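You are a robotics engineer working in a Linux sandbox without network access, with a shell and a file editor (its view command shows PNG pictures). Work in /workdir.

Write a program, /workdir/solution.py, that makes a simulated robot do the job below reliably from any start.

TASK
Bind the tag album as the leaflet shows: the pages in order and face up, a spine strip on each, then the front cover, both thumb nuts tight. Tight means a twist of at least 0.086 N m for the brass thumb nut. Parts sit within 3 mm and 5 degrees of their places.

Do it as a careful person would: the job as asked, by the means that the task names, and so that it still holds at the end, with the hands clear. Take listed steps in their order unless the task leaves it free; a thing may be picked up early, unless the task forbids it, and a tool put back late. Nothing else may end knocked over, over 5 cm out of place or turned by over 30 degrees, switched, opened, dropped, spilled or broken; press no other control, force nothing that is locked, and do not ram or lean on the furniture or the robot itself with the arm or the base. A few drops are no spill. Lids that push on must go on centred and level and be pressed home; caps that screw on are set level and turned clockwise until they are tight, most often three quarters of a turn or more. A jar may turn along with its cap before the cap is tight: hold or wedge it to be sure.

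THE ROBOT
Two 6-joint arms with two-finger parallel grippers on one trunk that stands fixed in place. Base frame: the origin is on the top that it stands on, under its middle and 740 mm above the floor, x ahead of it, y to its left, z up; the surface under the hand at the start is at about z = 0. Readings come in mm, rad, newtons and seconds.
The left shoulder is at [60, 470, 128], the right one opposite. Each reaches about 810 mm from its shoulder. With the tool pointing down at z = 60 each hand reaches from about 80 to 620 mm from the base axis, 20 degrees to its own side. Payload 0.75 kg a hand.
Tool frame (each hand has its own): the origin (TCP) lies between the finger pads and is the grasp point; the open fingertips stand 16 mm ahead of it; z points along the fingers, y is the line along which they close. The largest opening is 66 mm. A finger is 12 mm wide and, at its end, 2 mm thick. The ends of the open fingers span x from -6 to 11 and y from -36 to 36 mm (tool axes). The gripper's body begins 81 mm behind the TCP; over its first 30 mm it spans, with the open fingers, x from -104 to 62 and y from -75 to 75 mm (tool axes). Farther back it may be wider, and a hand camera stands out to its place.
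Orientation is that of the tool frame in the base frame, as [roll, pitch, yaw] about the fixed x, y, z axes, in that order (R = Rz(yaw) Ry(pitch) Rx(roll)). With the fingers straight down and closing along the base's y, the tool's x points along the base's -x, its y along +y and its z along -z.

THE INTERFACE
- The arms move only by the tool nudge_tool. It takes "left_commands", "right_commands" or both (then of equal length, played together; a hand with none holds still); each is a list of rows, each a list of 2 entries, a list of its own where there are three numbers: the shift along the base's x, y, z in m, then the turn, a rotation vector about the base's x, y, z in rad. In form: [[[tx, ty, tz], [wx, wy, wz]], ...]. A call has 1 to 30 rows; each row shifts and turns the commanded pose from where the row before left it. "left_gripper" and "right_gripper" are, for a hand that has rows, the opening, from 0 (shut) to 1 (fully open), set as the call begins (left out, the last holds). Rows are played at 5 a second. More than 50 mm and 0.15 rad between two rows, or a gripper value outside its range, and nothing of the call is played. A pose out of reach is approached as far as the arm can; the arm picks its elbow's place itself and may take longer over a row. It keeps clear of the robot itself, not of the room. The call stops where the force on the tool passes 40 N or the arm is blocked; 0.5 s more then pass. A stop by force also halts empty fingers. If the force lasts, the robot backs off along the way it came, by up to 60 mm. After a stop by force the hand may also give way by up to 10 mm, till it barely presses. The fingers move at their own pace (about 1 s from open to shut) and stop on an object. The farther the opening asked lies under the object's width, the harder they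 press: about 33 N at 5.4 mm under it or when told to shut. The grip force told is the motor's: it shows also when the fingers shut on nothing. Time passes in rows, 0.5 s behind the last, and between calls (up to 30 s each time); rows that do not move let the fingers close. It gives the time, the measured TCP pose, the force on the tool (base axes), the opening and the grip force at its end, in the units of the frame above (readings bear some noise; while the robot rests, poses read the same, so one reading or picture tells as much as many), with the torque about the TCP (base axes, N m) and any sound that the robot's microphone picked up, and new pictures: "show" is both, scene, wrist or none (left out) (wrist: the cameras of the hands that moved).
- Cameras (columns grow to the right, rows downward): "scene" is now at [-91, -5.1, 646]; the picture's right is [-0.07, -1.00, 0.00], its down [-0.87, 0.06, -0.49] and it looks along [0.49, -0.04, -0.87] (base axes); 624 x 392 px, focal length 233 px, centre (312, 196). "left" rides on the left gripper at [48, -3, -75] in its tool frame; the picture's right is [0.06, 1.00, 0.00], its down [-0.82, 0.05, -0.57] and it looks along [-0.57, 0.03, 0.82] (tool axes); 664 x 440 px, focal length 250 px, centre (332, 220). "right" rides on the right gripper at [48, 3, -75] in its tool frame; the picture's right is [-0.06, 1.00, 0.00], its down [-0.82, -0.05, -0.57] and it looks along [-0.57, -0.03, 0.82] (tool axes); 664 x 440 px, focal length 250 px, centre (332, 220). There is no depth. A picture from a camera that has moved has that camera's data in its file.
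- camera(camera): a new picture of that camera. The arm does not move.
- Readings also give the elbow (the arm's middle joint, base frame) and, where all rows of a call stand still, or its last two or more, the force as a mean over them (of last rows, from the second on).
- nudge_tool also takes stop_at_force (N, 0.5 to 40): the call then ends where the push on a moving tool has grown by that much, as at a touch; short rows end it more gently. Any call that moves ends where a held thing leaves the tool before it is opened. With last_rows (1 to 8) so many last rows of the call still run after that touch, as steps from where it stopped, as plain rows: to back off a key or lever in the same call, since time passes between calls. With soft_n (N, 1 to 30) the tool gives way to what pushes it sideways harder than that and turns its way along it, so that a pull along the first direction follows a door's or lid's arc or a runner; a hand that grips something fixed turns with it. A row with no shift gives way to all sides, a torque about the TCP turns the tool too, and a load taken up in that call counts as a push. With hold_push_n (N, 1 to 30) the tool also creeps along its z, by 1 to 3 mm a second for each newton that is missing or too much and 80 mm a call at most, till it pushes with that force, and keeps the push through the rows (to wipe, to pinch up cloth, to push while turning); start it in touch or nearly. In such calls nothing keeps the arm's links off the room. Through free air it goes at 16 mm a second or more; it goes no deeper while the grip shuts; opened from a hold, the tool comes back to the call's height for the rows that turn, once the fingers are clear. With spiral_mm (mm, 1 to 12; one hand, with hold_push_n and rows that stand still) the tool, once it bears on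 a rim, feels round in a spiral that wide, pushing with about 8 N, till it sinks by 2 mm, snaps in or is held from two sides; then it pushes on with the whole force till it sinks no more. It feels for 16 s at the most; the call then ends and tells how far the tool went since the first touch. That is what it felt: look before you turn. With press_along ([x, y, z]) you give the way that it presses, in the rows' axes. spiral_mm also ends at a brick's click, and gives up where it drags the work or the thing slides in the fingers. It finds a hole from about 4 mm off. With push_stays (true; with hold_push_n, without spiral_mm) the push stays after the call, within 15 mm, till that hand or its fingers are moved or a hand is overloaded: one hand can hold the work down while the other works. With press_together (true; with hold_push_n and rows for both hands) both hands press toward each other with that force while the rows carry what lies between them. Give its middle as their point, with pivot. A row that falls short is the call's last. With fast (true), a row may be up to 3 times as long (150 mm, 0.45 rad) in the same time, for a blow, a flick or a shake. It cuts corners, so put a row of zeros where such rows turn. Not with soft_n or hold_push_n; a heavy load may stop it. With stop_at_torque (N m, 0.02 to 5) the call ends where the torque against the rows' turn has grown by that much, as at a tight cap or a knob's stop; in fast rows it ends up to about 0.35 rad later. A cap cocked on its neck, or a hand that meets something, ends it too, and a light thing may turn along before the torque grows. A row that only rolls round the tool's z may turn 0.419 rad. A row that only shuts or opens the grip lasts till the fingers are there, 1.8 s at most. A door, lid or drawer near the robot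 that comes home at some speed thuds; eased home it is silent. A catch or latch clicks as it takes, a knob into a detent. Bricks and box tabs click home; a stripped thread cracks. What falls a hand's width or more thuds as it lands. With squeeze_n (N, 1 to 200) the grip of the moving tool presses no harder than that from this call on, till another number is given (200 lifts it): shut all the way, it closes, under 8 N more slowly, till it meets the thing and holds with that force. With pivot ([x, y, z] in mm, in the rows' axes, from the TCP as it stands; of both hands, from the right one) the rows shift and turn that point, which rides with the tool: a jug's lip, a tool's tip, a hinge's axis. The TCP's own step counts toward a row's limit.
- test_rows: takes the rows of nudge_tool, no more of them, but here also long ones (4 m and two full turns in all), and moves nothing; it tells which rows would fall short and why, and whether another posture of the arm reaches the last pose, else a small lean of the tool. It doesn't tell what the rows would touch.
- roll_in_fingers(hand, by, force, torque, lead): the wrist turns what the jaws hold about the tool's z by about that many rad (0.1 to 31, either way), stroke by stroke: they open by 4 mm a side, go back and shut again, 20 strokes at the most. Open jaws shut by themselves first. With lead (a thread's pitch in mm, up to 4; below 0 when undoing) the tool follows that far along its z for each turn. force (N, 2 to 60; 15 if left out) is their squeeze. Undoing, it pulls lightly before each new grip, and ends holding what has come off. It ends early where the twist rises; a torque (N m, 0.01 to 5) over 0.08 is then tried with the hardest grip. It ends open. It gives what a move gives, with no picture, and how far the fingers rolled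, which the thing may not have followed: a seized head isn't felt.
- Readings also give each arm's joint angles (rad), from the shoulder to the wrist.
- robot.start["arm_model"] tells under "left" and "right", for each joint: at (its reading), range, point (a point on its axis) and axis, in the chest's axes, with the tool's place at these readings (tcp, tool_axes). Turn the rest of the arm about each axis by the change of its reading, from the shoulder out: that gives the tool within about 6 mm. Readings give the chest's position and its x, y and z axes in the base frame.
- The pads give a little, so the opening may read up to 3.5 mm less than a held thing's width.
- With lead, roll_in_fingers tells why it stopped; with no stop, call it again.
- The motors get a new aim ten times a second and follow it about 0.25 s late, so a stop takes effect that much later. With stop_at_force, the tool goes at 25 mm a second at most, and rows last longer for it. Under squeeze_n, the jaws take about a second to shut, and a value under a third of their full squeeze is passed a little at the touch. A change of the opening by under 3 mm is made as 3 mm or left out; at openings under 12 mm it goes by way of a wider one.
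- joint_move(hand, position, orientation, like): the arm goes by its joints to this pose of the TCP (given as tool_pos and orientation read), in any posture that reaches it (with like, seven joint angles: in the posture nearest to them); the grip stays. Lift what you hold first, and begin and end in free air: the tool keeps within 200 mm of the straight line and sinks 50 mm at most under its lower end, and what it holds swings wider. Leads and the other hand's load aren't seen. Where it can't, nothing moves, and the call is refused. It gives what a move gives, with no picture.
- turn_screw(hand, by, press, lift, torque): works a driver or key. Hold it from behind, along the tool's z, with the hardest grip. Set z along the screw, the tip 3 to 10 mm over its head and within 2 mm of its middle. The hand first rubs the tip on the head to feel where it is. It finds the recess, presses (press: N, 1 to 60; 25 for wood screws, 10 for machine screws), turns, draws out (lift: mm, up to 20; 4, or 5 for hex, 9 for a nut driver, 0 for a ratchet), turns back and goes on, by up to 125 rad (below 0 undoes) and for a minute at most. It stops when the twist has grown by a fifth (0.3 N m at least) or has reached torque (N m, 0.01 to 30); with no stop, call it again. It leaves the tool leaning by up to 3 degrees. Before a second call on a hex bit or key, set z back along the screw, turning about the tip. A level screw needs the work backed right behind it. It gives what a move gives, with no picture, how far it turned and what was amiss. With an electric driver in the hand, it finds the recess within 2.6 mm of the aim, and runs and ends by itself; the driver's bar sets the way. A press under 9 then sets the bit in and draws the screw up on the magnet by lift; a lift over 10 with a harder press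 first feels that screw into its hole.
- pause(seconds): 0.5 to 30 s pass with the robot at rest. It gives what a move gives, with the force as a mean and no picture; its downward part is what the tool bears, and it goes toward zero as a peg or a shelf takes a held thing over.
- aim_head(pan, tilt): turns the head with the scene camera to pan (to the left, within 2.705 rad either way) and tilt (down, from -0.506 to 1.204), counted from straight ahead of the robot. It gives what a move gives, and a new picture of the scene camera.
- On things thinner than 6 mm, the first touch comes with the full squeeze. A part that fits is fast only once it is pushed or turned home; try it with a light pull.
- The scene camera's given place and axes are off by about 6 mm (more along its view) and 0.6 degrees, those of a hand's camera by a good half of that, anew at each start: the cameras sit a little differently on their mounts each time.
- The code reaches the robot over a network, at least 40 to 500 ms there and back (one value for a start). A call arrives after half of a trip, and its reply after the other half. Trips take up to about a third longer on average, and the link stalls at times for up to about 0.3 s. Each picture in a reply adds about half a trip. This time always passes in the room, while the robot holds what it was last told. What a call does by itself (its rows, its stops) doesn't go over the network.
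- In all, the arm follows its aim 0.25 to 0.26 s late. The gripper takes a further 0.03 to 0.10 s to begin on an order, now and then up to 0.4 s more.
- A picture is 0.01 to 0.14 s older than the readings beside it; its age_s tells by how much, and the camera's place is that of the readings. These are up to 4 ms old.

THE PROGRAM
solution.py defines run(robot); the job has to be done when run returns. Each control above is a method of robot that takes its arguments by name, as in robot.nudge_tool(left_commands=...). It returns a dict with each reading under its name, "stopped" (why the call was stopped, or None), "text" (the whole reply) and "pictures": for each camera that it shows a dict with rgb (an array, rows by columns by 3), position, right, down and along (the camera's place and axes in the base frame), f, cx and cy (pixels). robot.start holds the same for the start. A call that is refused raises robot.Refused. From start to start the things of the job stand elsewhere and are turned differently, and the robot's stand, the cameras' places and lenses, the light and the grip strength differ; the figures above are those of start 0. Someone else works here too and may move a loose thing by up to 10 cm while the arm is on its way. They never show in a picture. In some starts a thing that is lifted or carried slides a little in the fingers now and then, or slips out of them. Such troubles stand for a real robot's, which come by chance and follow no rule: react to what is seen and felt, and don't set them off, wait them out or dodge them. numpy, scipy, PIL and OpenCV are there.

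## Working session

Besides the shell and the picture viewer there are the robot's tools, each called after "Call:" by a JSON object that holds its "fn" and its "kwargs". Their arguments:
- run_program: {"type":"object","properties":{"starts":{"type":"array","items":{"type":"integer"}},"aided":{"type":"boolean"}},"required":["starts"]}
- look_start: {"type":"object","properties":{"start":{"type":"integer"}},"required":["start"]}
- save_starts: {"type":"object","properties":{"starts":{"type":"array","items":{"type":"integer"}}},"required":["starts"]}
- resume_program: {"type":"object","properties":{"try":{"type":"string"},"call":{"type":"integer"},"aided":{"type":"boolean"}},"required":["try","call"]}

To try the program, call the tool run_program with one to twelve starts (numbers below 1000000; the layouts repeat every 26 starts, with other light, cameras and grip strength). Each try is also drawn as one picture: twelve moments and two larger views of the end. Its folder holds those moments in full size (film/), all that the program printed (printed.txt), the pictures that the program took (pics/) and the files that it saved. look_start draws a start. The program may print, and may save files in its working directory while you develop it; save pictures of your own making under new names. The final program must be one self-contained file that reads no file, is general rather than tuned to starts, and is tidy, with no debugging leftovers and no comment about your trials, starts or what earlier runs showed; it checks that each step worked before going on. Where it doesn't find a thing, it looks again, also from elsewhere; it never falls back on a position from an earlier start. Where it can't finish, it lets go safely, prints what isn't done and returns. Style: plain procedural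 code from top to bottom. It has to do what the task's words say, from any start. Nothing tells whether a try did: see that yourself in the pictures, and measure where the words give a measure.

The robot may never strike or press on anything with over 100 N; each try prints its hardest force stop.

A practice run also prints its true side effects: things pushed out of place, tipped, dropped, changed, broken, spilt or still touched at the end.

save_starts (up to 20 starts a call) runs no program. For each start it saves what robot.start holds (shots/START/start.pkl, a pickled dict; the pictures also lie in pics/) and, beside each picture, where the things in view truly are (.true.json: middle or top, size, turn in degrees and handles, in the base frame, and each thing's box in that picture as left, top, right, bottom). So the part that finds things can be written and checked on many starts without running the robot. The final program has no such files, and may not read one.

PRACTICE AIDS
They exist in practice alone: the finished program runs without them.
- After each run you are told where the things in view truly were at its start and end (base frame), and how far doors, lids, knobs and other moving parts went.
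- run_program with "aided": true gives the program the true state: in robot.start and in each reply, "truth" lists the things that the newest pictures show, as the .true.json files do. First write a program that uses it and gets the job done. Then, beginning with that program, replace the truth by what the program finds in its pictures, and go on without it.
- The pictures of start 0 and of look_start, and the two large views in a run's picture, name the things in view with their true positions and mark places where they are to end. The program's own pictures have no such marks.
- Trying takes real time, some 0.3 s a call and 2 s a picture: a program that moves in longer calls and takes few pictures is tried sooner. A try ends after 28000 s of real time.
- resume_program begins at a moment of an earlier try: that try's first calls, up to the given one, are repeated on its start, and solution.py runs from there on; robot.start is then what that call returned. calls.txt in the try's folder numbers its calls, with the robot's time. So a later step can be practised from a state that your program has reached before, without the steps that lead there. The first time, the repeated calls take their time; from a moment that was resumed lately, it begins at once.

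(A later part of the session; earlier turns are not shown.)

```bash
cd /workdir; cat src/c_eye.py
```

```text
# ---------------------------------------------------------------- shapes

def circle(centre, radius, count=20):
    angles = np.arange(count) * 2 * np.pi / count
    return np.array(centre) + radius * np.c_[np.cos(angles), np.sin(angles)]


def rectangle(long, wide):
    return np.array([(-1, -1), (1, -1), (1, 1), (-1, 1)]) * (long / 2, wide / 2)


def gear(teeth=12, tip=13.0, root=9.85, half=1.45):
    tooth = [(root, -half, 0), (tip, -half, 0), (tip, half, 0), (root, half, 0)]
    return np.vstack([carry(spin(2 * np.pi * (k + 0.5) / teeth), tooth)[:, :2] for k in range(teeth)])


def make_shape(outline, holes, thickness, colour, lies_on, symmetry):
    """An upright prism, with a map of the distance to its edge (below 0 inside, 5 cells a mm)."""
    rings = [np.array(outline, float)] + [hole[::-1] for hole in holes]
    solid = np.zeros((901, 901), np.uint8)
    cv2.fillPoly(solid, [np.int32(np.round((ring * 5 + 450) * 16)) for ring in rings], 1, shift=4)
    depth = (cv2.distanceTransform(1 - solid, cv2.DIST_L2, 5) - cv2.distanceTransform(solid, cv2.DIST_L2, 5)) / 5
    points, along = [], []
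    for ring in rings:
        for start, end in zip(ring, np.roll(ring, -1, axis=0)):
            count = max(1, int(length(end - start) / (1.3 if colour == "brass" else 2.2)))
            points += [start + (end - start) * (k + 0.5) / count for k in range(count)]
            along += [(end - start) / length(end - start)] * count
    return SimpleNamespace(points=np.pad(points, ((0, 0), (0, 1))), along=np.pad(along, ((0, 0), (0, 1))),
                           depth=depth, thickness=thickness, colour=colour, top=lies_on + thickness,
                           size=np.ptp(rings[0], axis=0), symmetry=symmetry)


def make_shapes():
    tag = [(-56, -27), (65, -27), (65, 27), (-56, 27), (-65, 18), (-65, -18)]
    holes = [circle(post, 3) for post in POSTS]
    shapes = {colour + " page": make_shape(tag, holes, LAYER, colour, RAIL_TOP, 1)
              for colour in ("teal", "cream", "red", "blue")}
    shapes["cover"] = make_shape(tag, holes, LAYER, "brown", RAIL_TOP, 1)
    shapes["strip"] = make_shape(rectangle(112, 16), [hole - (0, 17) for hole in holes], LAYER, "black", RAIL_TOP, 2)
    shapes["back"] = make_shape(rectangle(130, 54), [], BACK_TOP, "brown", 0, 2)
    shapes["nut"] = make_shape(gear(), [circle((0, 0), 2.33)], NUT_HEIGHT, "brass", BOARD_TOP, 12)
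    return shapes


def depth_in(shape, points):
    cells = np.clip(np.round(points[..., :2] * 5 + 450), 0, 900).astype(int)
    return shape.depth[cells[..., 1], cells[..., 0]]


def shape_edges(shape, eye):
    """Points on a shape's silhouette from this eye, with the directions along it and out of it."""
    outward = np.cross(shape.along, (0, 0, 1))
    facing = ((eye - shape.points) * outward).sum(axis=1) > 0
    points = shape.points - np.outer(facing, (0, 0, shape.thickness))
    rays = (eye - points) / (eye - points)[:, 2:]
    through = np.where(facing, 1, -1)[:, None] * shape.thickness * rays
    free = np.all([depth_in(shape, points + share * through) > -0.25 for share in (0.2, 0.4, 0.7, 1)], axis=0)
    return points[free], shape.along[free], outward[free]


def post_edges(post, eye):
    """The silhouette of a post's threaded end, followed by the rim of the flat on top of it."""
    towards = eye[:2] - post
    bearing = np.arctan2(towards[1], towards[0])
    half = np.arccos(min(1, POST_RADIUS / length(towards)))
    chamfer = POST_RADIUS - FLAT_RADIUS
    spots = [(angle, POST_RADIUS, chamfer, False) for angle in np.linspace(half, 2 * np.pi - half, 12)]
    spots += [(angle, POST_RADIUS, below, True) for angle in (-half, half) for below in np.linspace(2, 7, 6)]
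    spots += [(angle, FLAT_RADIUS, 0, False) for angle in np.arange(12) * 30 * DEG]
    angle, radius, below, upright = np.array(spots, float).T
    outward = np.c_[np.cos(bearing + angle), np.sin(bearing + angle), np.zeros(len(spots))]
    points = np.r_[post, POST_HEIGHT] + radius[:, None] * outward - np.outer(below, (0, 0, 1))
    return points, np.where(upright[:, None] > 0, (0, 0, 1), np.cross((0, 0, 1), outward)), outward


def finger_edges(opening):
    points, along, outward = [], [], []
    for side in (-1, 1):
        corners = (FINGER + (0, opening / 2, 0)) * (1, side, 1)
        for k, count, out in ((0, 14, (1, 0, 0)), (2, 5, (0, -side, 0)), (3, 20, (0, -side, 0))):
            edge = corners[k + 1] - corners[k]
            points += [corners[k] + share * edge for share in np.linspace(0.13, 0.87, count)]
            along += [edge / length(edge)] * count
            outward += [out] * count
    return np.array(points), np.array(along), np.array(outward, float)


# ---------------------------------------------------------------- pictures

def make_view(picture, pose, table_tone):
    rgb = np.float32(picture["rgb"])
    red, green, blue = cv2.split(np.log(cv2.GaussianBlur(rgb, (0, 0), 0.6) + 8))
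    tone = np.dstack([red - green, blue - green, red + blue - 2 * green, green])
    clear = np.zeros(rgb.shape[:2], np.float32)
    clear[3:-3, 3:-3] = 1
    return SimpleNamespace(rgb=rgb, tone=tone - np.float32(table_tone), clear=clear, pose=pose, f=picture["f"],
                           centre=np.array([picture["cx"], picture["cy"]]) - 0.5)


def project(view, points):
    local = carry(inverse(view.pose), points)
    return local[..., :2] / np.maximum(local[..., 2:], 1) * view.f + view.centre


def sample(image, pixels):
    return cv2.remap(image, np.float32(pixels), None, cv2.INTER_LINEAR)


def plane(centre, reach, height, cell):
    x, y = np.meshgrid(np.arange(-reach[0], reach[0] + 0.1, cell), np.arange(-reach[1], reach[1] + 0.1, cell))
    return np.dstack([x + centre[0], y + centre[1], np.full(x.shape, height)])


def bare_table_tone(view):
    """The colour of the table just in front of the trunk."""
    pixels = project(view, plane((140, 0), (50, 130), 0, 4))
    return np.median(sample(view.tone, pixels)[sample(view.clear, pixels) > 0.99], axis=0)


def scene_view():
    picture = job.robot.camera(camera="scene")["pictures"]["scene"]
    axes = np.transpose([picture["right"], picture["down"], picture["along"]])
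    view = make_view(picture, frame(picture["position"], Rotation.from_matrix(axes).as_rotvec()), np.zeros(4))
    view.tone -= bare_table_tone(view)
    return view


def hand_view(arm):
    play(arm, [arm.aim], show="wrist")
    view = make_view(job.reply["pictures"][arm.name], tool(arm) @ arm.mount, arm.table_tone)
    rows, columns = view.clear.shape
    for side, border in ((-1, 0), (1, columns)):
        corners = (FINGER + (0, arm.opening / 2, 0)) * (1, side, 1)
        corners[0] += 0.6 * (corners[0] - corners[1])
        pixels = project(view, carry(tool(arm), corners))
        rest = [(pixels[-1, 0], rows), (border, rows), (border, 198), (pixels[0, 0], 198)]
        outline = [np.int32(np.round(np.vstack([pixels, rest])))]
        cv2.fillPoly(view.clear, outline, 0)
        cv2.polylines(view.clear, outline, True, 0, 9)
    return view


def likeness(view, colour):
    """How well each pixel fits a colour, from 0 to 1."""
    low, high = np.float32(COLOURS[colour])
    beyond = np.maximum(np.maximum(low - view.tone, view.tone - high), 0) / np.float32([0.05, 0.06, 0.05, 0.35])
    alike = np.exp(-0.5 * (beyond[..., :3] ** 2).sum(axis=2)) / (1 + beyond[..., 3] ** 2)
    if colour == "cream":  # it is much like the table, but brighter than what lies round it
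        light = view.tone[..., 3] + view.tone[..., 1] / 2
        pale = view.clear * (light > -0.6)
        around = cv2.blur(light * pale, (151, 151)) / (cv2.blur(pale, (151, 151)) + 0.001)
        if view.pose[2, 3] > 400:  # from afar it is small enough to be told from its rim, also in a shadow
            around = cv2.erode(cv2.GaussianBlur(light, (0, 0), 1), np.ones((11, 11))) + 0.08
        alike *= np.clip((light - around) / 0.15, 0, 1)
    return alike


def locate(view, shape, centre, reach, height, cell):
    """Level poses at which the picture shows a patch of this shape and colour, the best first."""
    half = np.ceil((length(shape.size) / 2 + 9) / cell) * cell
    grid = plane(centre, np.add(reach, half), height, cell)
    patch = sample(likeness(view, shape.colour) * view.clear, project(view, grid))
    yaws = np.arange(0, 2 * np.pi / max(2, shape.symmetry), 5 * DEG)
    scores = []
    for yaw in yaws:
        depth = depth_in(shape, carry(spin(-yaw), plane((0, 0), (half, half), 0, cell)))
        inside, around = depth < -0.5, (depth > 2) & (depth < 9)
        scores.append(cv2.filter2D(patch, -1, np.float32(inside / inside.sum() - around / around.sum())))
    best = np.max(scores, axis=0) * np.all(np.abs(grid[..., :2] - centre) <= reach, axis=2)
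    found, floor = [], best.max() / 3
    while best.max() > max(0.1, floor) and len(found) < 6:
        at = np.unravel_index(best.argmax(), best.shape)
        pose = lying(*grid[at], yaws[np.argmax([score[at] for score in scores])])
        found.append(pose)
        best[np.all(np.abs(carry(inverse(pose), grid)[..., :2]) < 0.9 * shape.size, axis=2)] = 0
    return found


def locate_bores(view, near, reach):
    """Poses in the plane of near at which the picture shows a dark spot in an evenly bright disc."""
    grid = plane((0, 0), (reach + 9, reach + 9), 0, 0.5)
    pixels = project(view, carry(near, grid))
    light, clear = sample(view.tone[..., 3], pixels), sample(view.clear, pixels)
    radius = length(plane((0, 0), (7, 7), 0, 0.5))
    bore, disc = np.float32(radius < 1.6), np.uint8((radius > 3.8) & (radius < 7))
    depth = cv2.erode(light + 9 * (1 - clear), disc) - cv2.filter2D(light, -1, bore / bore.sum())
    depth *= (cv2.erode(clear, np.uint8(radius < 4)) > 0.99) & (length(grid) < reach)
    found = []
    while depth.max() > 0.25 and len(found) < 6:
        at = grid[np.unravel_index(depth.argmax(), depth.shape)]
        found.append(near @ shift(*at))
        depth[length(grid - at) < 12] = 0
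    return found


def edge_pixels(view, pose, points, along, outward):
    """Where a model's edge points fall in the picture, and the directions out of the model there."""
    pixels = project(view, carry(pose, points))
    normals = (project(view, carry(pose, points + 0.1 * along)) - pixels)[:, ::-1] * (1, -1)
    away = ((project(view, carry(pose, points + 0.1 * outward)) - pixels) * normals).sum(axis=1)
    return pixels, normals * (np.where(away < 0, -1, 1) / np.maximum(length(normals), 1e-9))[:, None]


def find_edges(view, alike, pixels, normals, reach):
    """How far along each normal the colour ends, and how sharply."""
    steps = np.arange(-reach - 2, reach + 2.01, 0.25)
    lines = pixels[:, None] + normals[:, None] * steps[:, None]
    beside = 0.7 * (normals[:, ::-1] * (1, -1))[:, None]
    colours = (sample(view.rgb, lines - beside) + sample(view.rgb, lines) + sample(view.rgb, lines + beside)) / 3
    alike, clear = sample(alike, lines), sample(view.clear, lines) > 0.99
    slope = length(colours[:, 11:-5] - colours[:, 5:-11])
    ending = np.clip(0.2 + alike[:, :-16] - alike[:, 16:], 0, 1)
    peak = np.pad((slope[:, 1:-1] >= slope[:, :-2]) & (slope[:, 1:-1] >= slope[:, 2:]), ((0, 0), (1, 1)))
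    score = np.sqrt(slope) * ending * peak * clear[:, 8:-8] * np.exp(-(steps[8:-8] / reach) ** 2)
    rows, at = np.arange(len(pixels)), np.clip(score.argmax(axis=1), 1, score.shape[1] - 2)
    before, top, after = slope[rows, at - 1], slope[rows, at], slope[rows, at + 1]
    between = np.clip(0.5 * (before - after) / np.minimum(before - 2 * top + after, -1e-6), -1, 1)
    return steps[8:-8][at] + 0.25 * between, top * (score[rows, at] > 0)


def fit(view, guess, edges, colour, spread, reaches):
    """Moves a model onto the picture's edges. Gives its pose and the share of edges that agree.

    spread tells how far the guess may be off, in its own axes: x, y, z in mm, then in degrees.
    """
    alike, pose, share = likeness(view, colour) if colour else view.clear * 0, guess, 0.0
    firmness = 1 / (np.array(spread) * (1, 1, 1, DEG, DEG, DEG)) ** 2
    for reach in reaches:
        points, along, outward = edges(carry(inverse(pose), view.pose[:3, 3]))
        pixels, normals = edge_pixels(view, pose, points, along, outward)
        shown = sample(view.clear, pixels[None])[0] > 0.99
        if shown.sum() < 12:
            return guess, 0.0
        points, pixels, normals = points[shown], pixels[shown], normals[shown]
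        offsets, sharpness = find_edges(view, alike, pixels, normals, reach)
        targets = pixels + normals * offsets[:, None]
        scale = max(0.4, reach / 4)
        for _ in range(4):
            to_camera = inverse(view.pose) @ pose
            local = carry(to_camera, points)
            errors = ((targets - project(view, carry(pose, points))) * normals).sum(axis=1)
            rates = np.c_[normals, -(normals * local[:, :2]).sum(axis=1) / local[:, 2]] * view.f / local[:, 2:]
            rates = rates @ to_camera[:3, :3]
            rates = np.c_[rates, np.cross(points, rates)]
            weights = (sharpness > 9) / (scale ** 2 + errors ** 2) / 2
            strayed = gap(inverse(guess) @ pose, np.eye(4))
            change = np.linalg.solve(rates.T @ (rates * weights[:, None]) + np.diag(firmness),
                                     rates.T @ (weights * errors) - firmness * strayed)
            pose = pose @ frame(change[:3], change[3:])
        share = np.mean((sharpness > 9) & (np.abs(errors) < 0.8))
    return pose, share


def fit_shape(view, shape, guess, spread, reaches):
    if shape.colour == "brass":  # it glares, so only the rim of its top face is to be trusted
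        rim = shape.points, shape.along, np.cross(shape.along, (0, 0, 1))
        return fit(view, guess, lambda eye: rim, None, spread, reaches)
    return fit(view, guess, lambda eye: shape_edges(shape, eye), shape.colour, spread, reaches)


def has_colour(view, shape, pose):
    """Tells whether the top face of a plate in this pose has the colour that it should, along its spine too."""
    grid = plane((0, 0), shape.size / 2, 0, 2)
    pixels = project(view, carry(pose, grid))
    face = sample(view.clear, pixels) * (depth_in(shape, grid) < -2)
    alike = sample(likeness(view, shape.colour), pixels)
    return all((alike * part).sum() >= 0.25 * part.sum() for part in (face, face * (grid[..., 1] > shape.size[1] / 4)))


def is_plain(view, pose):
    """Tells whether the middle of a plate is free of a bright label."""
    pixels = project(view, carry(pose, plane((0, 0), (30, 22), 0, 1)))
    light = sample(view.tone[..., 3], pixels)[sample(view.clear, pixels) > 0.99]
    return len(light) > 1500 and np.ptp(np.percentile(light, (30, 88))) < 0.4


def is_face_down(view, pose):
    """Tells whether a page lacks the sharp outlines of its ornaments, or the cover those of its label."""
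    pixels = project(view, carry(pose, plane((0, 0), (48, 12), 0, 1)))
    tone, clear = cv2.blur(sample(view.tone, pixels), (2, 2)), sample(view.clear, pixels) > 0.99
    steps = length(tone[3:, 3:] - tone[:-3, :-3]) * clear[3:, 3:] * clear[:-3, :-3]
    return np.percentile(steps, 98) < 0.35


def is_collar_up(view, pose):
    """Tells whether a nut shows the dark edge of the collar that belongs underneath."""
    grid = plane((0, 0), (9, 9), 0, 0.5)
    pixels = project(view, carry(pose, grid))
    dips = cv2.morphologyEx(sample(view.tone[..., 3], pixels), cv2.MORPH_BLACKHAT, np.ones((7, 7)))
    return np.percentile((dips * sample(view.clear, pixels))[np.abs(length(grid) - 6) < 1.5], 95) > 0.07


def post_scores(view, brass, album, post, shifts):
    """How much the picture looks like a post's end at each shift from where it is expected."""
    pixels, normals = edge_pixels(view, album, *post_edges(post, carry(inverse(album), view.pose[:3, 3])))
    tip = np.r_[post, POST_HEIGHT]
    moved = project(view, carry(album, tip + shifts)) - project(view, carry(album, tip))
    spots = pixels + moved.reshape(-1, 1, 2)
    clear = sample(view.clear, spots)
    slope = length(sample(view.rgb, spots + 0.6 * normals) - sample(view.rgb, spots - 0.6 * normals))
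    flat = spots[:, 24:]
    around = np.sort(sample(view.rgb, flat + 1.5 * normals[24:])[..., 1], axis=1)[:, -2]
    glare = np.clip((sample(view.rgb, flat.mean(axis=1, keepdims=True))[:, 0, 1] - around) / 18, 0, 1)
    inside = sample(brass, spots - 1.1 * normals)
    glare *= np.clip(inside.sum(axis=1) / 1.5, 0, 1)  # a white spot with no brass round it is no post
    inside[:, :12] = np.maximum(inside[:, :12], glare[:, None])
    ending = ((inside - sample(brass, spots + 1.8 * normals)) * clear)[:, :24].mean(axis=1)
    scores = ((np.sqrt(slope / 40) * clear).mean(axis=1) + 0.3 * glare) * np.clip(0.2 + 1.5 * ending, 0, 1)
    return scores.reshape(shifts.shape[:-1])


def fit_posts(view, album, reach, twist=1.0, bare=(0, 1)):
    """Moves the album's pose by up to reach so that it fits the bare posts. Tells how well each is seen.

    Highlights blur where the farther post ends, so its height is left free and it only tells the turn.
    """
    brass = likeness(view, "brass")
    near = min(bare, key=lambda post: length(carry(album, (*POSTS[post], POST_HEIGHT)) - view.pose[:3, 3]))
    shifts = np.zeros((2, 3))
    for span in (reach, 0.25 + reach / 20):
        steps = np.linspace(-span, span, 61 if span > 6 else 41)
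        scores = np.zeros((2, len(steps), len(steps)))
        for post in bare:
            heights = [0] if post == near else np.linspace(-3, 2, 6)
            grid = np.stack(np.meshgrid(heights, steps, steps, indexing="ij"), axis=-1)[..., [1, 2, 0]]
            scores[post] = post_scores(view, brass, album, POSTS[post], grid + shifts[post]).max(axis=0)
        turn = (shifts[1, 1] + steps - shifts[0, 1] - steps[:, None]) / np.ptp(POSTS[:, 0]) / DEG
        doubt = ((steps[:, None, None] + shifts[0, 0]) / reach) ** 2 + (turn / twist) ** 2
        total = scores[0, :, :, None] + scores[1, :, None, :] - 0.03 * doubt
        x, one, two = np.unravel_index(total.argmax(), total.shape)
        shifts[:, :2] += steps[[[x, one], [x, two]]]
    middle = np.r_[POSTS.mean(axis=0), 0]
    moved = frame(middle + shifts.mean(axis=0), (0, 0, turn[one, two] * DEG)) @ frame(-middle)
    return album @ moved, scores[(0, 1), x, (one, two)]
```

```bash
cd /workdir; sed -n 1,400p src/d_job.py
```

```text
# ---------------------------------------------------------------- finding things

def hide(view, shape, pose, height=0.0):
    """Takes the patch that a thing covers out of a picture."""
    corners = np.vstack([shape.points + (0, 0, height), shape.points - (0, 0, shape.thickness)])
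    outline = cv2.convexHull(np.int32(np.round(project(view, carry(pose, corners)))))
    cv2.fillConvexPoly(view.clear, outline, 0)
    cv2.polylines(view.clear, [outline], True, 0, 3)


def best(fits):
    return max(fits, key=lambda found: found[1])


def measure(view, kind, rough, tilt=3):
    """The exact pose of a plate that lies about here, and how well it fits the picture."""
    shape, fits, wide = job.shapes[kind], [], (14, 9, 6, 4, 3, 2, 2)
    guesses = [rough] if kind == "strip" else [rough, rough @ spin(np.pi)]
    for guess in guesses:
        fits += [fit_shape(view, shape, guess, (8, 8, 10, tilt, tilt, 8), wide)]
        fits += [fit_shape(view, shape, guess @ shift(x), (8, 8, 2, 1, 1, 8), (6, 4, 3, 2, 2)) for x in (-6, 0, 6)]
    pose, share = best(fits)
    if kind == "back":  # only its posts tell which way round it lies, and that it is not the cover
        fits = [(pose, share, fit_posts(view, pose, 4)[1]) for pose, share in fits]
        pose, share, posts = max(fits, key=lambda found: found[1] * min(1, found[2].mean()))
        share *= posts.mean() > 0.9 or (posts.max() > 0.6 and is_plain(view, pose))
    elif share < 0.85:  # it may have fallen, and lie at another height or lean on something
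        sight = rough[:3, 3] - view.pose[:3, 3]
        leans = [(up, 0, pitch) for up in (-12, 0, 12) for pitch in (-14, 0, 14)]
        leans += [(0, roll, 0) for roll in (-45, -25, 25, 45) if kind != "strip"]
        fits = [fit_shape(view, shape, frame(sight * up / sight[2]) @ guess @ frame(turn=(roll * DEG, pitch * DEG, 0)),
                          (8, 8, 10, 3 + abs(roll) / 3, 8, 8), wide) for guess in guesses for up, roll, pitch in leans]
        if best(fits)[1] > share + 0.07:
            pose, share = best(fits)
    return pose, share * has_colour(view, shape, pose)


def measure_nut(view, rough, spread=(3, 3, 8, 3, 3, 8)):
    return best(fit_shape(view, job.shapes["nut"], rough @ spin(turn * DEG), spread, (3, 2, 2, 2))
                for turn in (-10, 0, 10))


def recognise(view, kind, near, reach, tilt=3):
    """The pose of a part of this kind within reach of a place, or None."""
    if kind == "nut":
        roughs = sorted(locate_bores(view, near, reach), key=lambda rough: apart(rough, near))
    else:
        roughs = locate(view, job.shapes[kind], near[:2, 3], (reach, reach), near[2, 3], 2)
    for rough in roughs:
        pose, share = measure_nut(view, rough) if kind == "nut" else measure(view, kind, rough, tilt)
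        if share > 0.68 and kind == "nut":
            tops = NUT_HEIGHT + np.array([0, BOARD_TOP, BACK_TOP + COVER_TOP])
            top = tops[np.abs(pose[2, 3] - tops).argmin()]
            if abs(pose[2, 3] - top) < 4:
                pose = measure_nut(view, lying(*pose[:2, 3], top, yaw_of(pose)), (3, 3, 0.1, 1, 1, 8))[0]
        if share > 0.68:
            return pose
    return None


def grasp(arm, kind):
    """The tool's pose on a part, in the part's frame, with the camera towards the arm's shoulder."""
    tips = {"strip": -5.0, "nut": -11.0}.get(kind, -7.3)
    return pointing_down(0, 0, tips + FINGERTIP, 0 if arm.side > 0 else np.pi) @ shift(x=-PAD_MIDDLE)


def handy(arm, kind, pose):
    """Of the poses that are alike for a part's outline, the one that suits the wrist best."""
    count = max(2, job.shapes[kind].symmetry)
    poses = [pose @ spin(2 * np.pi * k / count) for k in range(count)]
    if kind == "back":
        return max(poses, key=lambda each: (each @ grasp(arm, kind))[:2, 0] @ (1, 2 * arm.side))
    return min(poses, key=lambda each: abs(wrap(yaw_of(each) + np.pi / 2)))


def travel(arm, goal, **options):
    """Goes to a pose by way of a height that clears the posts."""
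    here = tool(arm)
    stops = []
    if apart(goal, here) > 35:
        stops += [shift(z=82 - here[2, 3]) @ here] if here[2, 3] < 72 else []
        stops += [shift(z=82 - goal[2, 3]) @ goal] if goal[2, 3] < 72 else []
    go(arm, *stops, goal, **options)


def parking(arm):
    return pointing_down(290, 470 * arm.side, 170, -arm.side * np.pi / 2)


def park(*arms):
    for arm in arms:
        if length(gap(parking(arm), tool(arm))[:3]) > 30:
            travel(arm, parking(arm))


def other(arm):
    return job.arms[arm is job.arms[0]]


def arm_for(place):
    """The arm on that side of the table, with the other one out of its way."""
    arm = job.arms[0 if place[1, 3] > 0 else 1]
    park(other(arm))
    return arm


def viewpoint(arm, kind, pose, off=(0, 0, 0)):
    """The tool's pose for a look at a part, kept off the trunk and drawn into the arm's reach."""
    above = max(55, 95 - pose[2, 3] - grasp(arm, kind)[2, 3])
    pose = shift(max(0, 115 - pose[0, 3])) @ levelled(pose)
    pose = pose @ grasp(arm, kind) @ shift(job.shapes[kind].size[0] / 6.5, 0, -above) @ frame(off)
    inwards = np.array((260, 300 * arm.side)) - pose[:2, 3]
    poses = [shift(*(inwards * share)) @ pose for share in np.arange(0, 0.6, 0.04)]
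    return next((each for each in poses if joints_for(arm, shift(z=8) @ each) is not None), pose)


def look_from(arm, pose):
    travel(arm, pose, **{arm.name + "_gripper": 1.0})
    if arm.opening < FULL_OPENING - 1:
        set_grip(arm, FULL_OPENING)
    return hand_view(arm)


def survey(kind, top):
    """Places where the head's camera sees something like this part."""
    park(*job.arms)
    view = scene_view()
    if job.album is not None and kind not in ["back"] + ORDER[:job.bound:2]:
        hide(view, job.shapes["back"], job.album, 30)
    places = locate(view, job.shapes[kind], (260, 0), (180, 540), top, 3)
    return [lying(min(place[0, 3], 400), place[1, 3], top, -np.pi / 2) for place in places]


def sweep(kind, top):
    """Places all over the table, to be looked at with the hands' cameras."""
    spots = (170, 40), (170, 170), (200, 300), (270, 430), (360, 430), (340, 300), (340, 170), (340, 40)
    return [lying(x, y * side, top, -np.pi / 2) for side in (-1, 1) for x, y in spots]


def inspect(arm, kind, place):
    """Looks for a part round a place, and once more from straight above it if it lies elsewhere."""
    for _ in range(3):
        above = viewpoint(arm, kind, handy(arm, kind, place))
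        if joints_for(arm, above) is None:
            return None
        view = look_from(arm, above)
        for post in job.screwed:
            hide(view, job.shapes["nut"], nut_place(post))
        pose = recognise(view, kind, place, 130)
        if pose is None:
            return None
        turned = abs(wrap(yaw_of(handy(arm, kind, pose)) - yaw_of(handy(arm, kind, place))))
        if apart(pose, place) < 16 and (turned < 15 * DEG or kind == "nut"):
            break
        place = pose
    return pose


def find(kind, top=None):
    """A part of this kind, its top at about this height, and the arm to take it with."""
    for places in (lambda kind, top: job.places.get(kind, []), survey, sweep):
        for place in places(kind, top or job.shapes[kind].top):
            arm = arm_for(place)
            pose = inspect(arm, kind, place)
            if pose is not None:
                job.places[kind] = [pose]
                return arm, pose
    raise Trouble(f"the {kind} is not to be seen")


# ---------------------------------------------------------------- calibration

def check_camera(arm):
    """Over the bare table: learns its colour, and from the fingers where the camera truly sits."""
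    view = look_from(arm, pointing_down(170, 70 * arm.side, 140, -arm.side * np.pi / 2))
    arm.table_tone = bare_table_tone(view)
    view.tone -= arm.table_tone
    view.rgb = np.minimum(view.rgb, 110)
    view.clear[3:-3, 3:-3] = 1
    pose, share = fit(view, tool(arm), lambda eye: finger_edges(arm.opening), "black", (3, 3, 3, 0.15, 0.15, 0.15),
                      (20, 14, 10, 7, 5, 3, 2, 2))
    if share > 0.5:
        arm.mount = inverse(pose) @ view.pose


def fit_offsets():
    """Finds the joints' offsets that make all sightings of the back agree and show it flat on the table."""
    def errors(offsets):
        result = [offsets / (4 * DEG)]
        for group in job.sightings:
            poses = [chain(arm, q + offsets.reshape(2, 6)[(arm.side < 0) * 1])[0] @ seen for arm, q, seen in group]
            flat = np.array([(*pose[:2, 3] / 0.4, yaw_of(inverse(poses[0]) @ pose) / (0.25 * DEG)) for pose in poses])
            result += [(flat - flat.mean(axis=0)).ravel()]
            result += [(*pose[2, :2] / (0.4 * DEG), (pose[2, 3] - BACK_TOP) / 0.6) for pose in poses]
            result += [(pose - chain(arm, q)[0] @ seen)[:2, 3] / 40 for pose, (arm, q, seen) in zip(poses, group)]
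        return np.concatenate(result)

    start = np.concatenate([arm.offsets for arm in job.arms])
    offsets = least_squares(errors, start, loss="soft_l1", x_scale=0.01).x
    for arm, part in zip(job.arms, offsets.reshape(2, 6)):
        arm.offsets = part


def calibrate(arm, place, group):
    """Looks at the back from several sides. Gives its pose, or None if it isn't there or was moved meanwhile."""
    looks = 0
    for off in ((15, 0, -60), (0, 45, -30), (0, -45, -30), (25, 0, -110), (0, 0, 0)):
        above = viewpoint(arm, "back", handy(arm, "back", place), off)
        pose = recognise(look_from(arm, above), "back", place, 130 if looks == 0 else 25, tilt=6)
        if pose is None:
            if looks == 0:
                return None
            continue
        seen = inverse(tool(arm)) @ pose
        if not group:
            job.sightings.append(group)
        group.append((arm, arm.q, seen))
        fit_offsets()
        place, looks = levelled(tool(arm) @ seen), looks + 1
    agree = all(apart(chain(each, q + each.offsets)[0] @ seen, place) < 7 for each, q, seen in group)
    return place if looks > 2 and agree else None


# ---------------------------------------------------------------- taking and letting go

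def grips(arm, kind):
    return abs(arm.opening - job.shapes[kind].size[1] + 1) < 4


def holding(arm):
    return arm.load is not None and grips(arm, arm.load.kind)


def is_awkward(arm, kind, pose):
    """Tells whether a part lies too near the trunk or too far out for the upright hand."""
    goal = handy(arm, kind, pose) @ grasp(arm, kind)
    return length(carry(goal, GRIPPER_ENDS)[:, :2]).min() < TRUNK_RADIUS or joints_for(arm, shift(z=70) @ goal) is None


def pick(arm, kind, pose, by_end=False):
    """Takes a part and lifts it. Gives its pose in the tool's frame."""
    long, width = job.shapes[kind].size
    pose = levelled(pose) if tilt_of(pose) < 3 * DEG else pose
    goal = handy(arm, kind, pose) @ grasp(arm, kind)
    if by_end or is_awkward(arm, kind, pose):  # with the hand leaning towards the shoulder
        goal = goal @ frame(TIPS + (max(0, long / 2 - 20), 0, 0), (0, -20 * DEG, 0)) @ frame(-TIPS)
    go(arm, shift(z=24) @ goal, pace=15, **{arm.name + "_gripper": min(1.0, (width + 15) / FULL_OPENING)})
    if not descend(arm, goal, within=0.5 if kind == "nut" else 1.2) and tilt_of(pose) > 0:
        set_grip(arm, width + 2.5)  # beside a part that lies aslant, the lower finger meets the table early
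        descend(arm, goal, within=1.2, gate=0)
    held = inverse(tool(arm)) @ pose
    arm.load = SimpleNamespace(kind=kind, source=goal)
    tips = carry(inverse(held), TIPS)[2]  # they stay above the part if a finger stands on something beside it
    set_grip(arm, 0 if tips < 2 else width + 10, squeeze=18)
    if not holding(arm):
        job.hemmed_in = pose if tips > -2 else None
        raise Trouble(f"the {kind} is not between the fingers")
    go(arm, shift(z=max(35, 82 - goal[2, 3])) @ goal, pace=15)
    if not holding(arm):
        raise Trouble(f"the {kind} is not in the hand")
    turn = yaw_of(held)  # the jaws have centred the part and turned it along them
    return shift(y=-held[1, 3]) @ spin(np.round(turn / np.pi) * np.pi - turn) @ held


def look_in_hand(arm, kind, held):
    """Measures how a part sits in the fingers. Gives that and the picture, with the part hidden."""
    shape = job.shapes[kind]
    view = hand_view(arm)
    if kind == "nut":
        rough = (locate_bores(view, tool(arm) @ held, 8) + [tool(arm) @ held])[0]
        pose, share = measure_nut(view, rough, (3, 1, 1, 3, 5, 8))
    else:
        pose, share = fit_shape(view, shape, tool(arm) @ held, (4, 1, 3, 3, 5, 2), (12, 8, 5, 3, 2, 2))
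    if share < 0.4 or not holding(arm):
        raise Trouble(f"the {kind} is not seen in the hand")
    hide(view, shape, pose)
    return inverse(tool(arm)) @ pose, view


def release(arm):
    set_grip(arm, arm.opening + 10.5)
    arm.load = None
    go(arm, shift(z=max(20, 82 - tool(arm)[2, 3])) @ tool(arm), pace=12)


def draw_clear(arm, kind, pose, view):
    """Hooks a fingertip into a hole of a part that lies close beside something, and draws it to the barer side."""
    half, clutter = job.shapes[kind].size[1] / 2, []
    hide(view, job.shapes["back"], job.album, LAYER * job.bound)
    for side in (-1, 1):
        pixels = project(view, carry(pose, plane((0, side * (half + 9)), (20, 5), 0, 1)))
        clutter.append(np.mean(np.abs(sample(view.tone, pixels)) @ (1, 1, 0, 0.3) - sample(view.clear, pixels)))
    away = np.sign(clutter[0] - clutter[1]) * levelled(pose)[:3, 1]
    hole = pose[:3, 3] if kind == "nut" else max(holes_of(kind, pose), key=lambda each: each[1] * arm.side)
    upright = pointing_down(*(hole - 3 * away), yaw_of(handy(arm, kind, pose)) + np.pi * (arm.side < 0))
    hooked = upright @ frame(turn=(0, -40 * DEG, 0)) @ frame(-TIP_CORNER)
    go(arm, shift(z=40) @ hooked, pace=15, **{arm.name + "_gripper": 0.0})
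    descend(arm, shift(z=1) @ hooked, TIP_CORNER, within=0.8, gate=12)
    pressing = dict(hold_push_n=6, press_along=[0, 0, -1])
    play(arm, [arm.aim] * 5, **pressing)
    for offset, pace, options in ((17 * away, 2, pressing), (17 * away, 2, pressing), ((0, 0, 80), 10, {})):
        play(arm, [q + arm.aim - arm.q for q in plan(arm, [frame(offset) @ tool(arm)], pace)], **options)
    swing(arm, tool(arm), arm.q)


def open_spot(arm, kind):
    return lying(140, 230 * arm.side, job.shapes[kind].thickness, -np.pi / 2)


def lay_aside(arm, kind, pose):
    """Takes a part and lays it on the open table, the right way round."""
    goal = open_spot(arm, kind) @ inverse(pick(arm, kind, pose))
    job.places[kind].insert(0, open_spot(arm, kind))
    travel(arm, shift(z=25) @ goal)
    descend(arm, goal, within=3, gate=0)
    release(arm)


def turn_over(arm, kind, pose):
    """Takes a page by one end, stands it on the other and lays it over, swivelling between the fingers."""
    def swung(angle, lean, radius=107):
        over_foot = frame(turn=(0, angle * DEG, 0)) @ shift(x=radius) @ frame(turn=(0, (lean - angle) * DEG, 0))
        return foot @ over_foot @ frame(-TIPS)

    foot = open_spot(arm, kind) @ shift(-65 * arm.side, 0, -LAYER) @ pointing_down(0, 0, 0, np.pi * (arm.side < 0))
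    pick(arm, kind, pose, by_end=True)
    job.places[kind].insert(0, open_spot(arm, kind))
    go(arm, swung(100, -20, 100), swung(82, 62, 135), pace=15)
    descend(arm, swung(82, 62, 109), TIPS, within=3, gate=0)
    angles = 90, 100, 110, 120, 130, 140, 160, 177
    go(arm, *[swung(angle, min(62, (180 - angle) * 0.7)) for angle in angles], pace=6)
    release(arm)


def roll_over(arm, pose):
    """Rolls a nut onto its rim and on to its other face. Each grip turns it far enough to topple."""
    def leaning(lean, height):
        middle = lying(*pose[:2, 3], height, yaw_of(pose)) @ pointing_down(0, 0, 0, np.pi * (arm.side < 0))
        return middle @ frame(turn=(0, lean * DEG, 0)) @ frame((0, 0, 2) - TIPS)

    for before, after in ((5, 12), (13, 7)):  # the height of its middle
        go(arm, leaning(0, 50), leaning(-20, 45), leaning(-40, 38), pace=15)
        descend(arm, leaning(-40, before), TIPS, within=1.5)
        set_grip(arm, 0, squeeze=18)
        go(arm, leaning(-40, 40), leaning(-20, 40), leaning(36, 40), pace=15)
        descend(arm, leaning(36, after), TIPS, within=2, gate=0)
        release(arm)
        set_grip(arm, FULL_OPENING)


def take(kind):
    """Finds a part, puts it right if it lies badly, and lifts it. Gives the arm and how it is held."""
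    arm, pose = find(kind)
    view, is_page = hand_view(arm), job.shapes[kind].symmetry == 1
    hemmed_in, job.hemmed_in = job.hemmed_in, None
    collar_up = kind == "nut" and is_collar_up(view, pose)
    if hemmed_in is not None and apart(hemmed_in, pose) < 15:
        draw_clear(arm, kind, pose, view)
    elif is_page and is_face_down(view, pose):
        turn_over(arm, kind, pose)
    elif collar_up and apart(pose, open_spot(arm, kind)) < 25:
        roll_over(arm, handy(arm, kind, pose))
    elif collar_up or is_awkward(arm, kind, pose) or (is_page and np.sin(yaw_of(pose)) > 0):
        lay_aside(arm, kind, pose if is_page else handy(arm, kind, pose))
    else:
        return arm, pick(arm, kind, handy(arm, kind, pose))
    raise Trouble(f"the {kind} had to be laid better")


def clear_hands():
    """Sets what a hand still holds down where it was taken, lets go and parks both arms."""
    for arm in job.arms:
        if holding(arm):
            travel(arm, shift(z=25) @ arm.load.source)
            descend(arm, arm.load.source, within=2, gate=0)
        if arm.upright is None and tool(arm)[2, 3] < 90:
            release(arm)
        arm.load = None
    park(*[arm for arm in job.arms if arm.upright is None])
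    for arm in job.arms:
        if arm.upright is not None:
            stop_holding(arm)


# ---------------------------------------------------------------- the album's place

def work_spot():
    return lying(155, 0, BACK_TOP, -np.pi / 2)


def seat(kind, level):
    """Where a plate lies when it is bound, in the album's frame."""
    return shift(0, POSTS[0, 1] if kind == "strip" else 0, LAYER * (level + 1))


def holes_of(kind, pose):
    """Where the two holes in the top face of a plate are."""
    return carry(pose @ inverse(seat(kind, -1)), np.c_[POSTS, (0, 0)])
```

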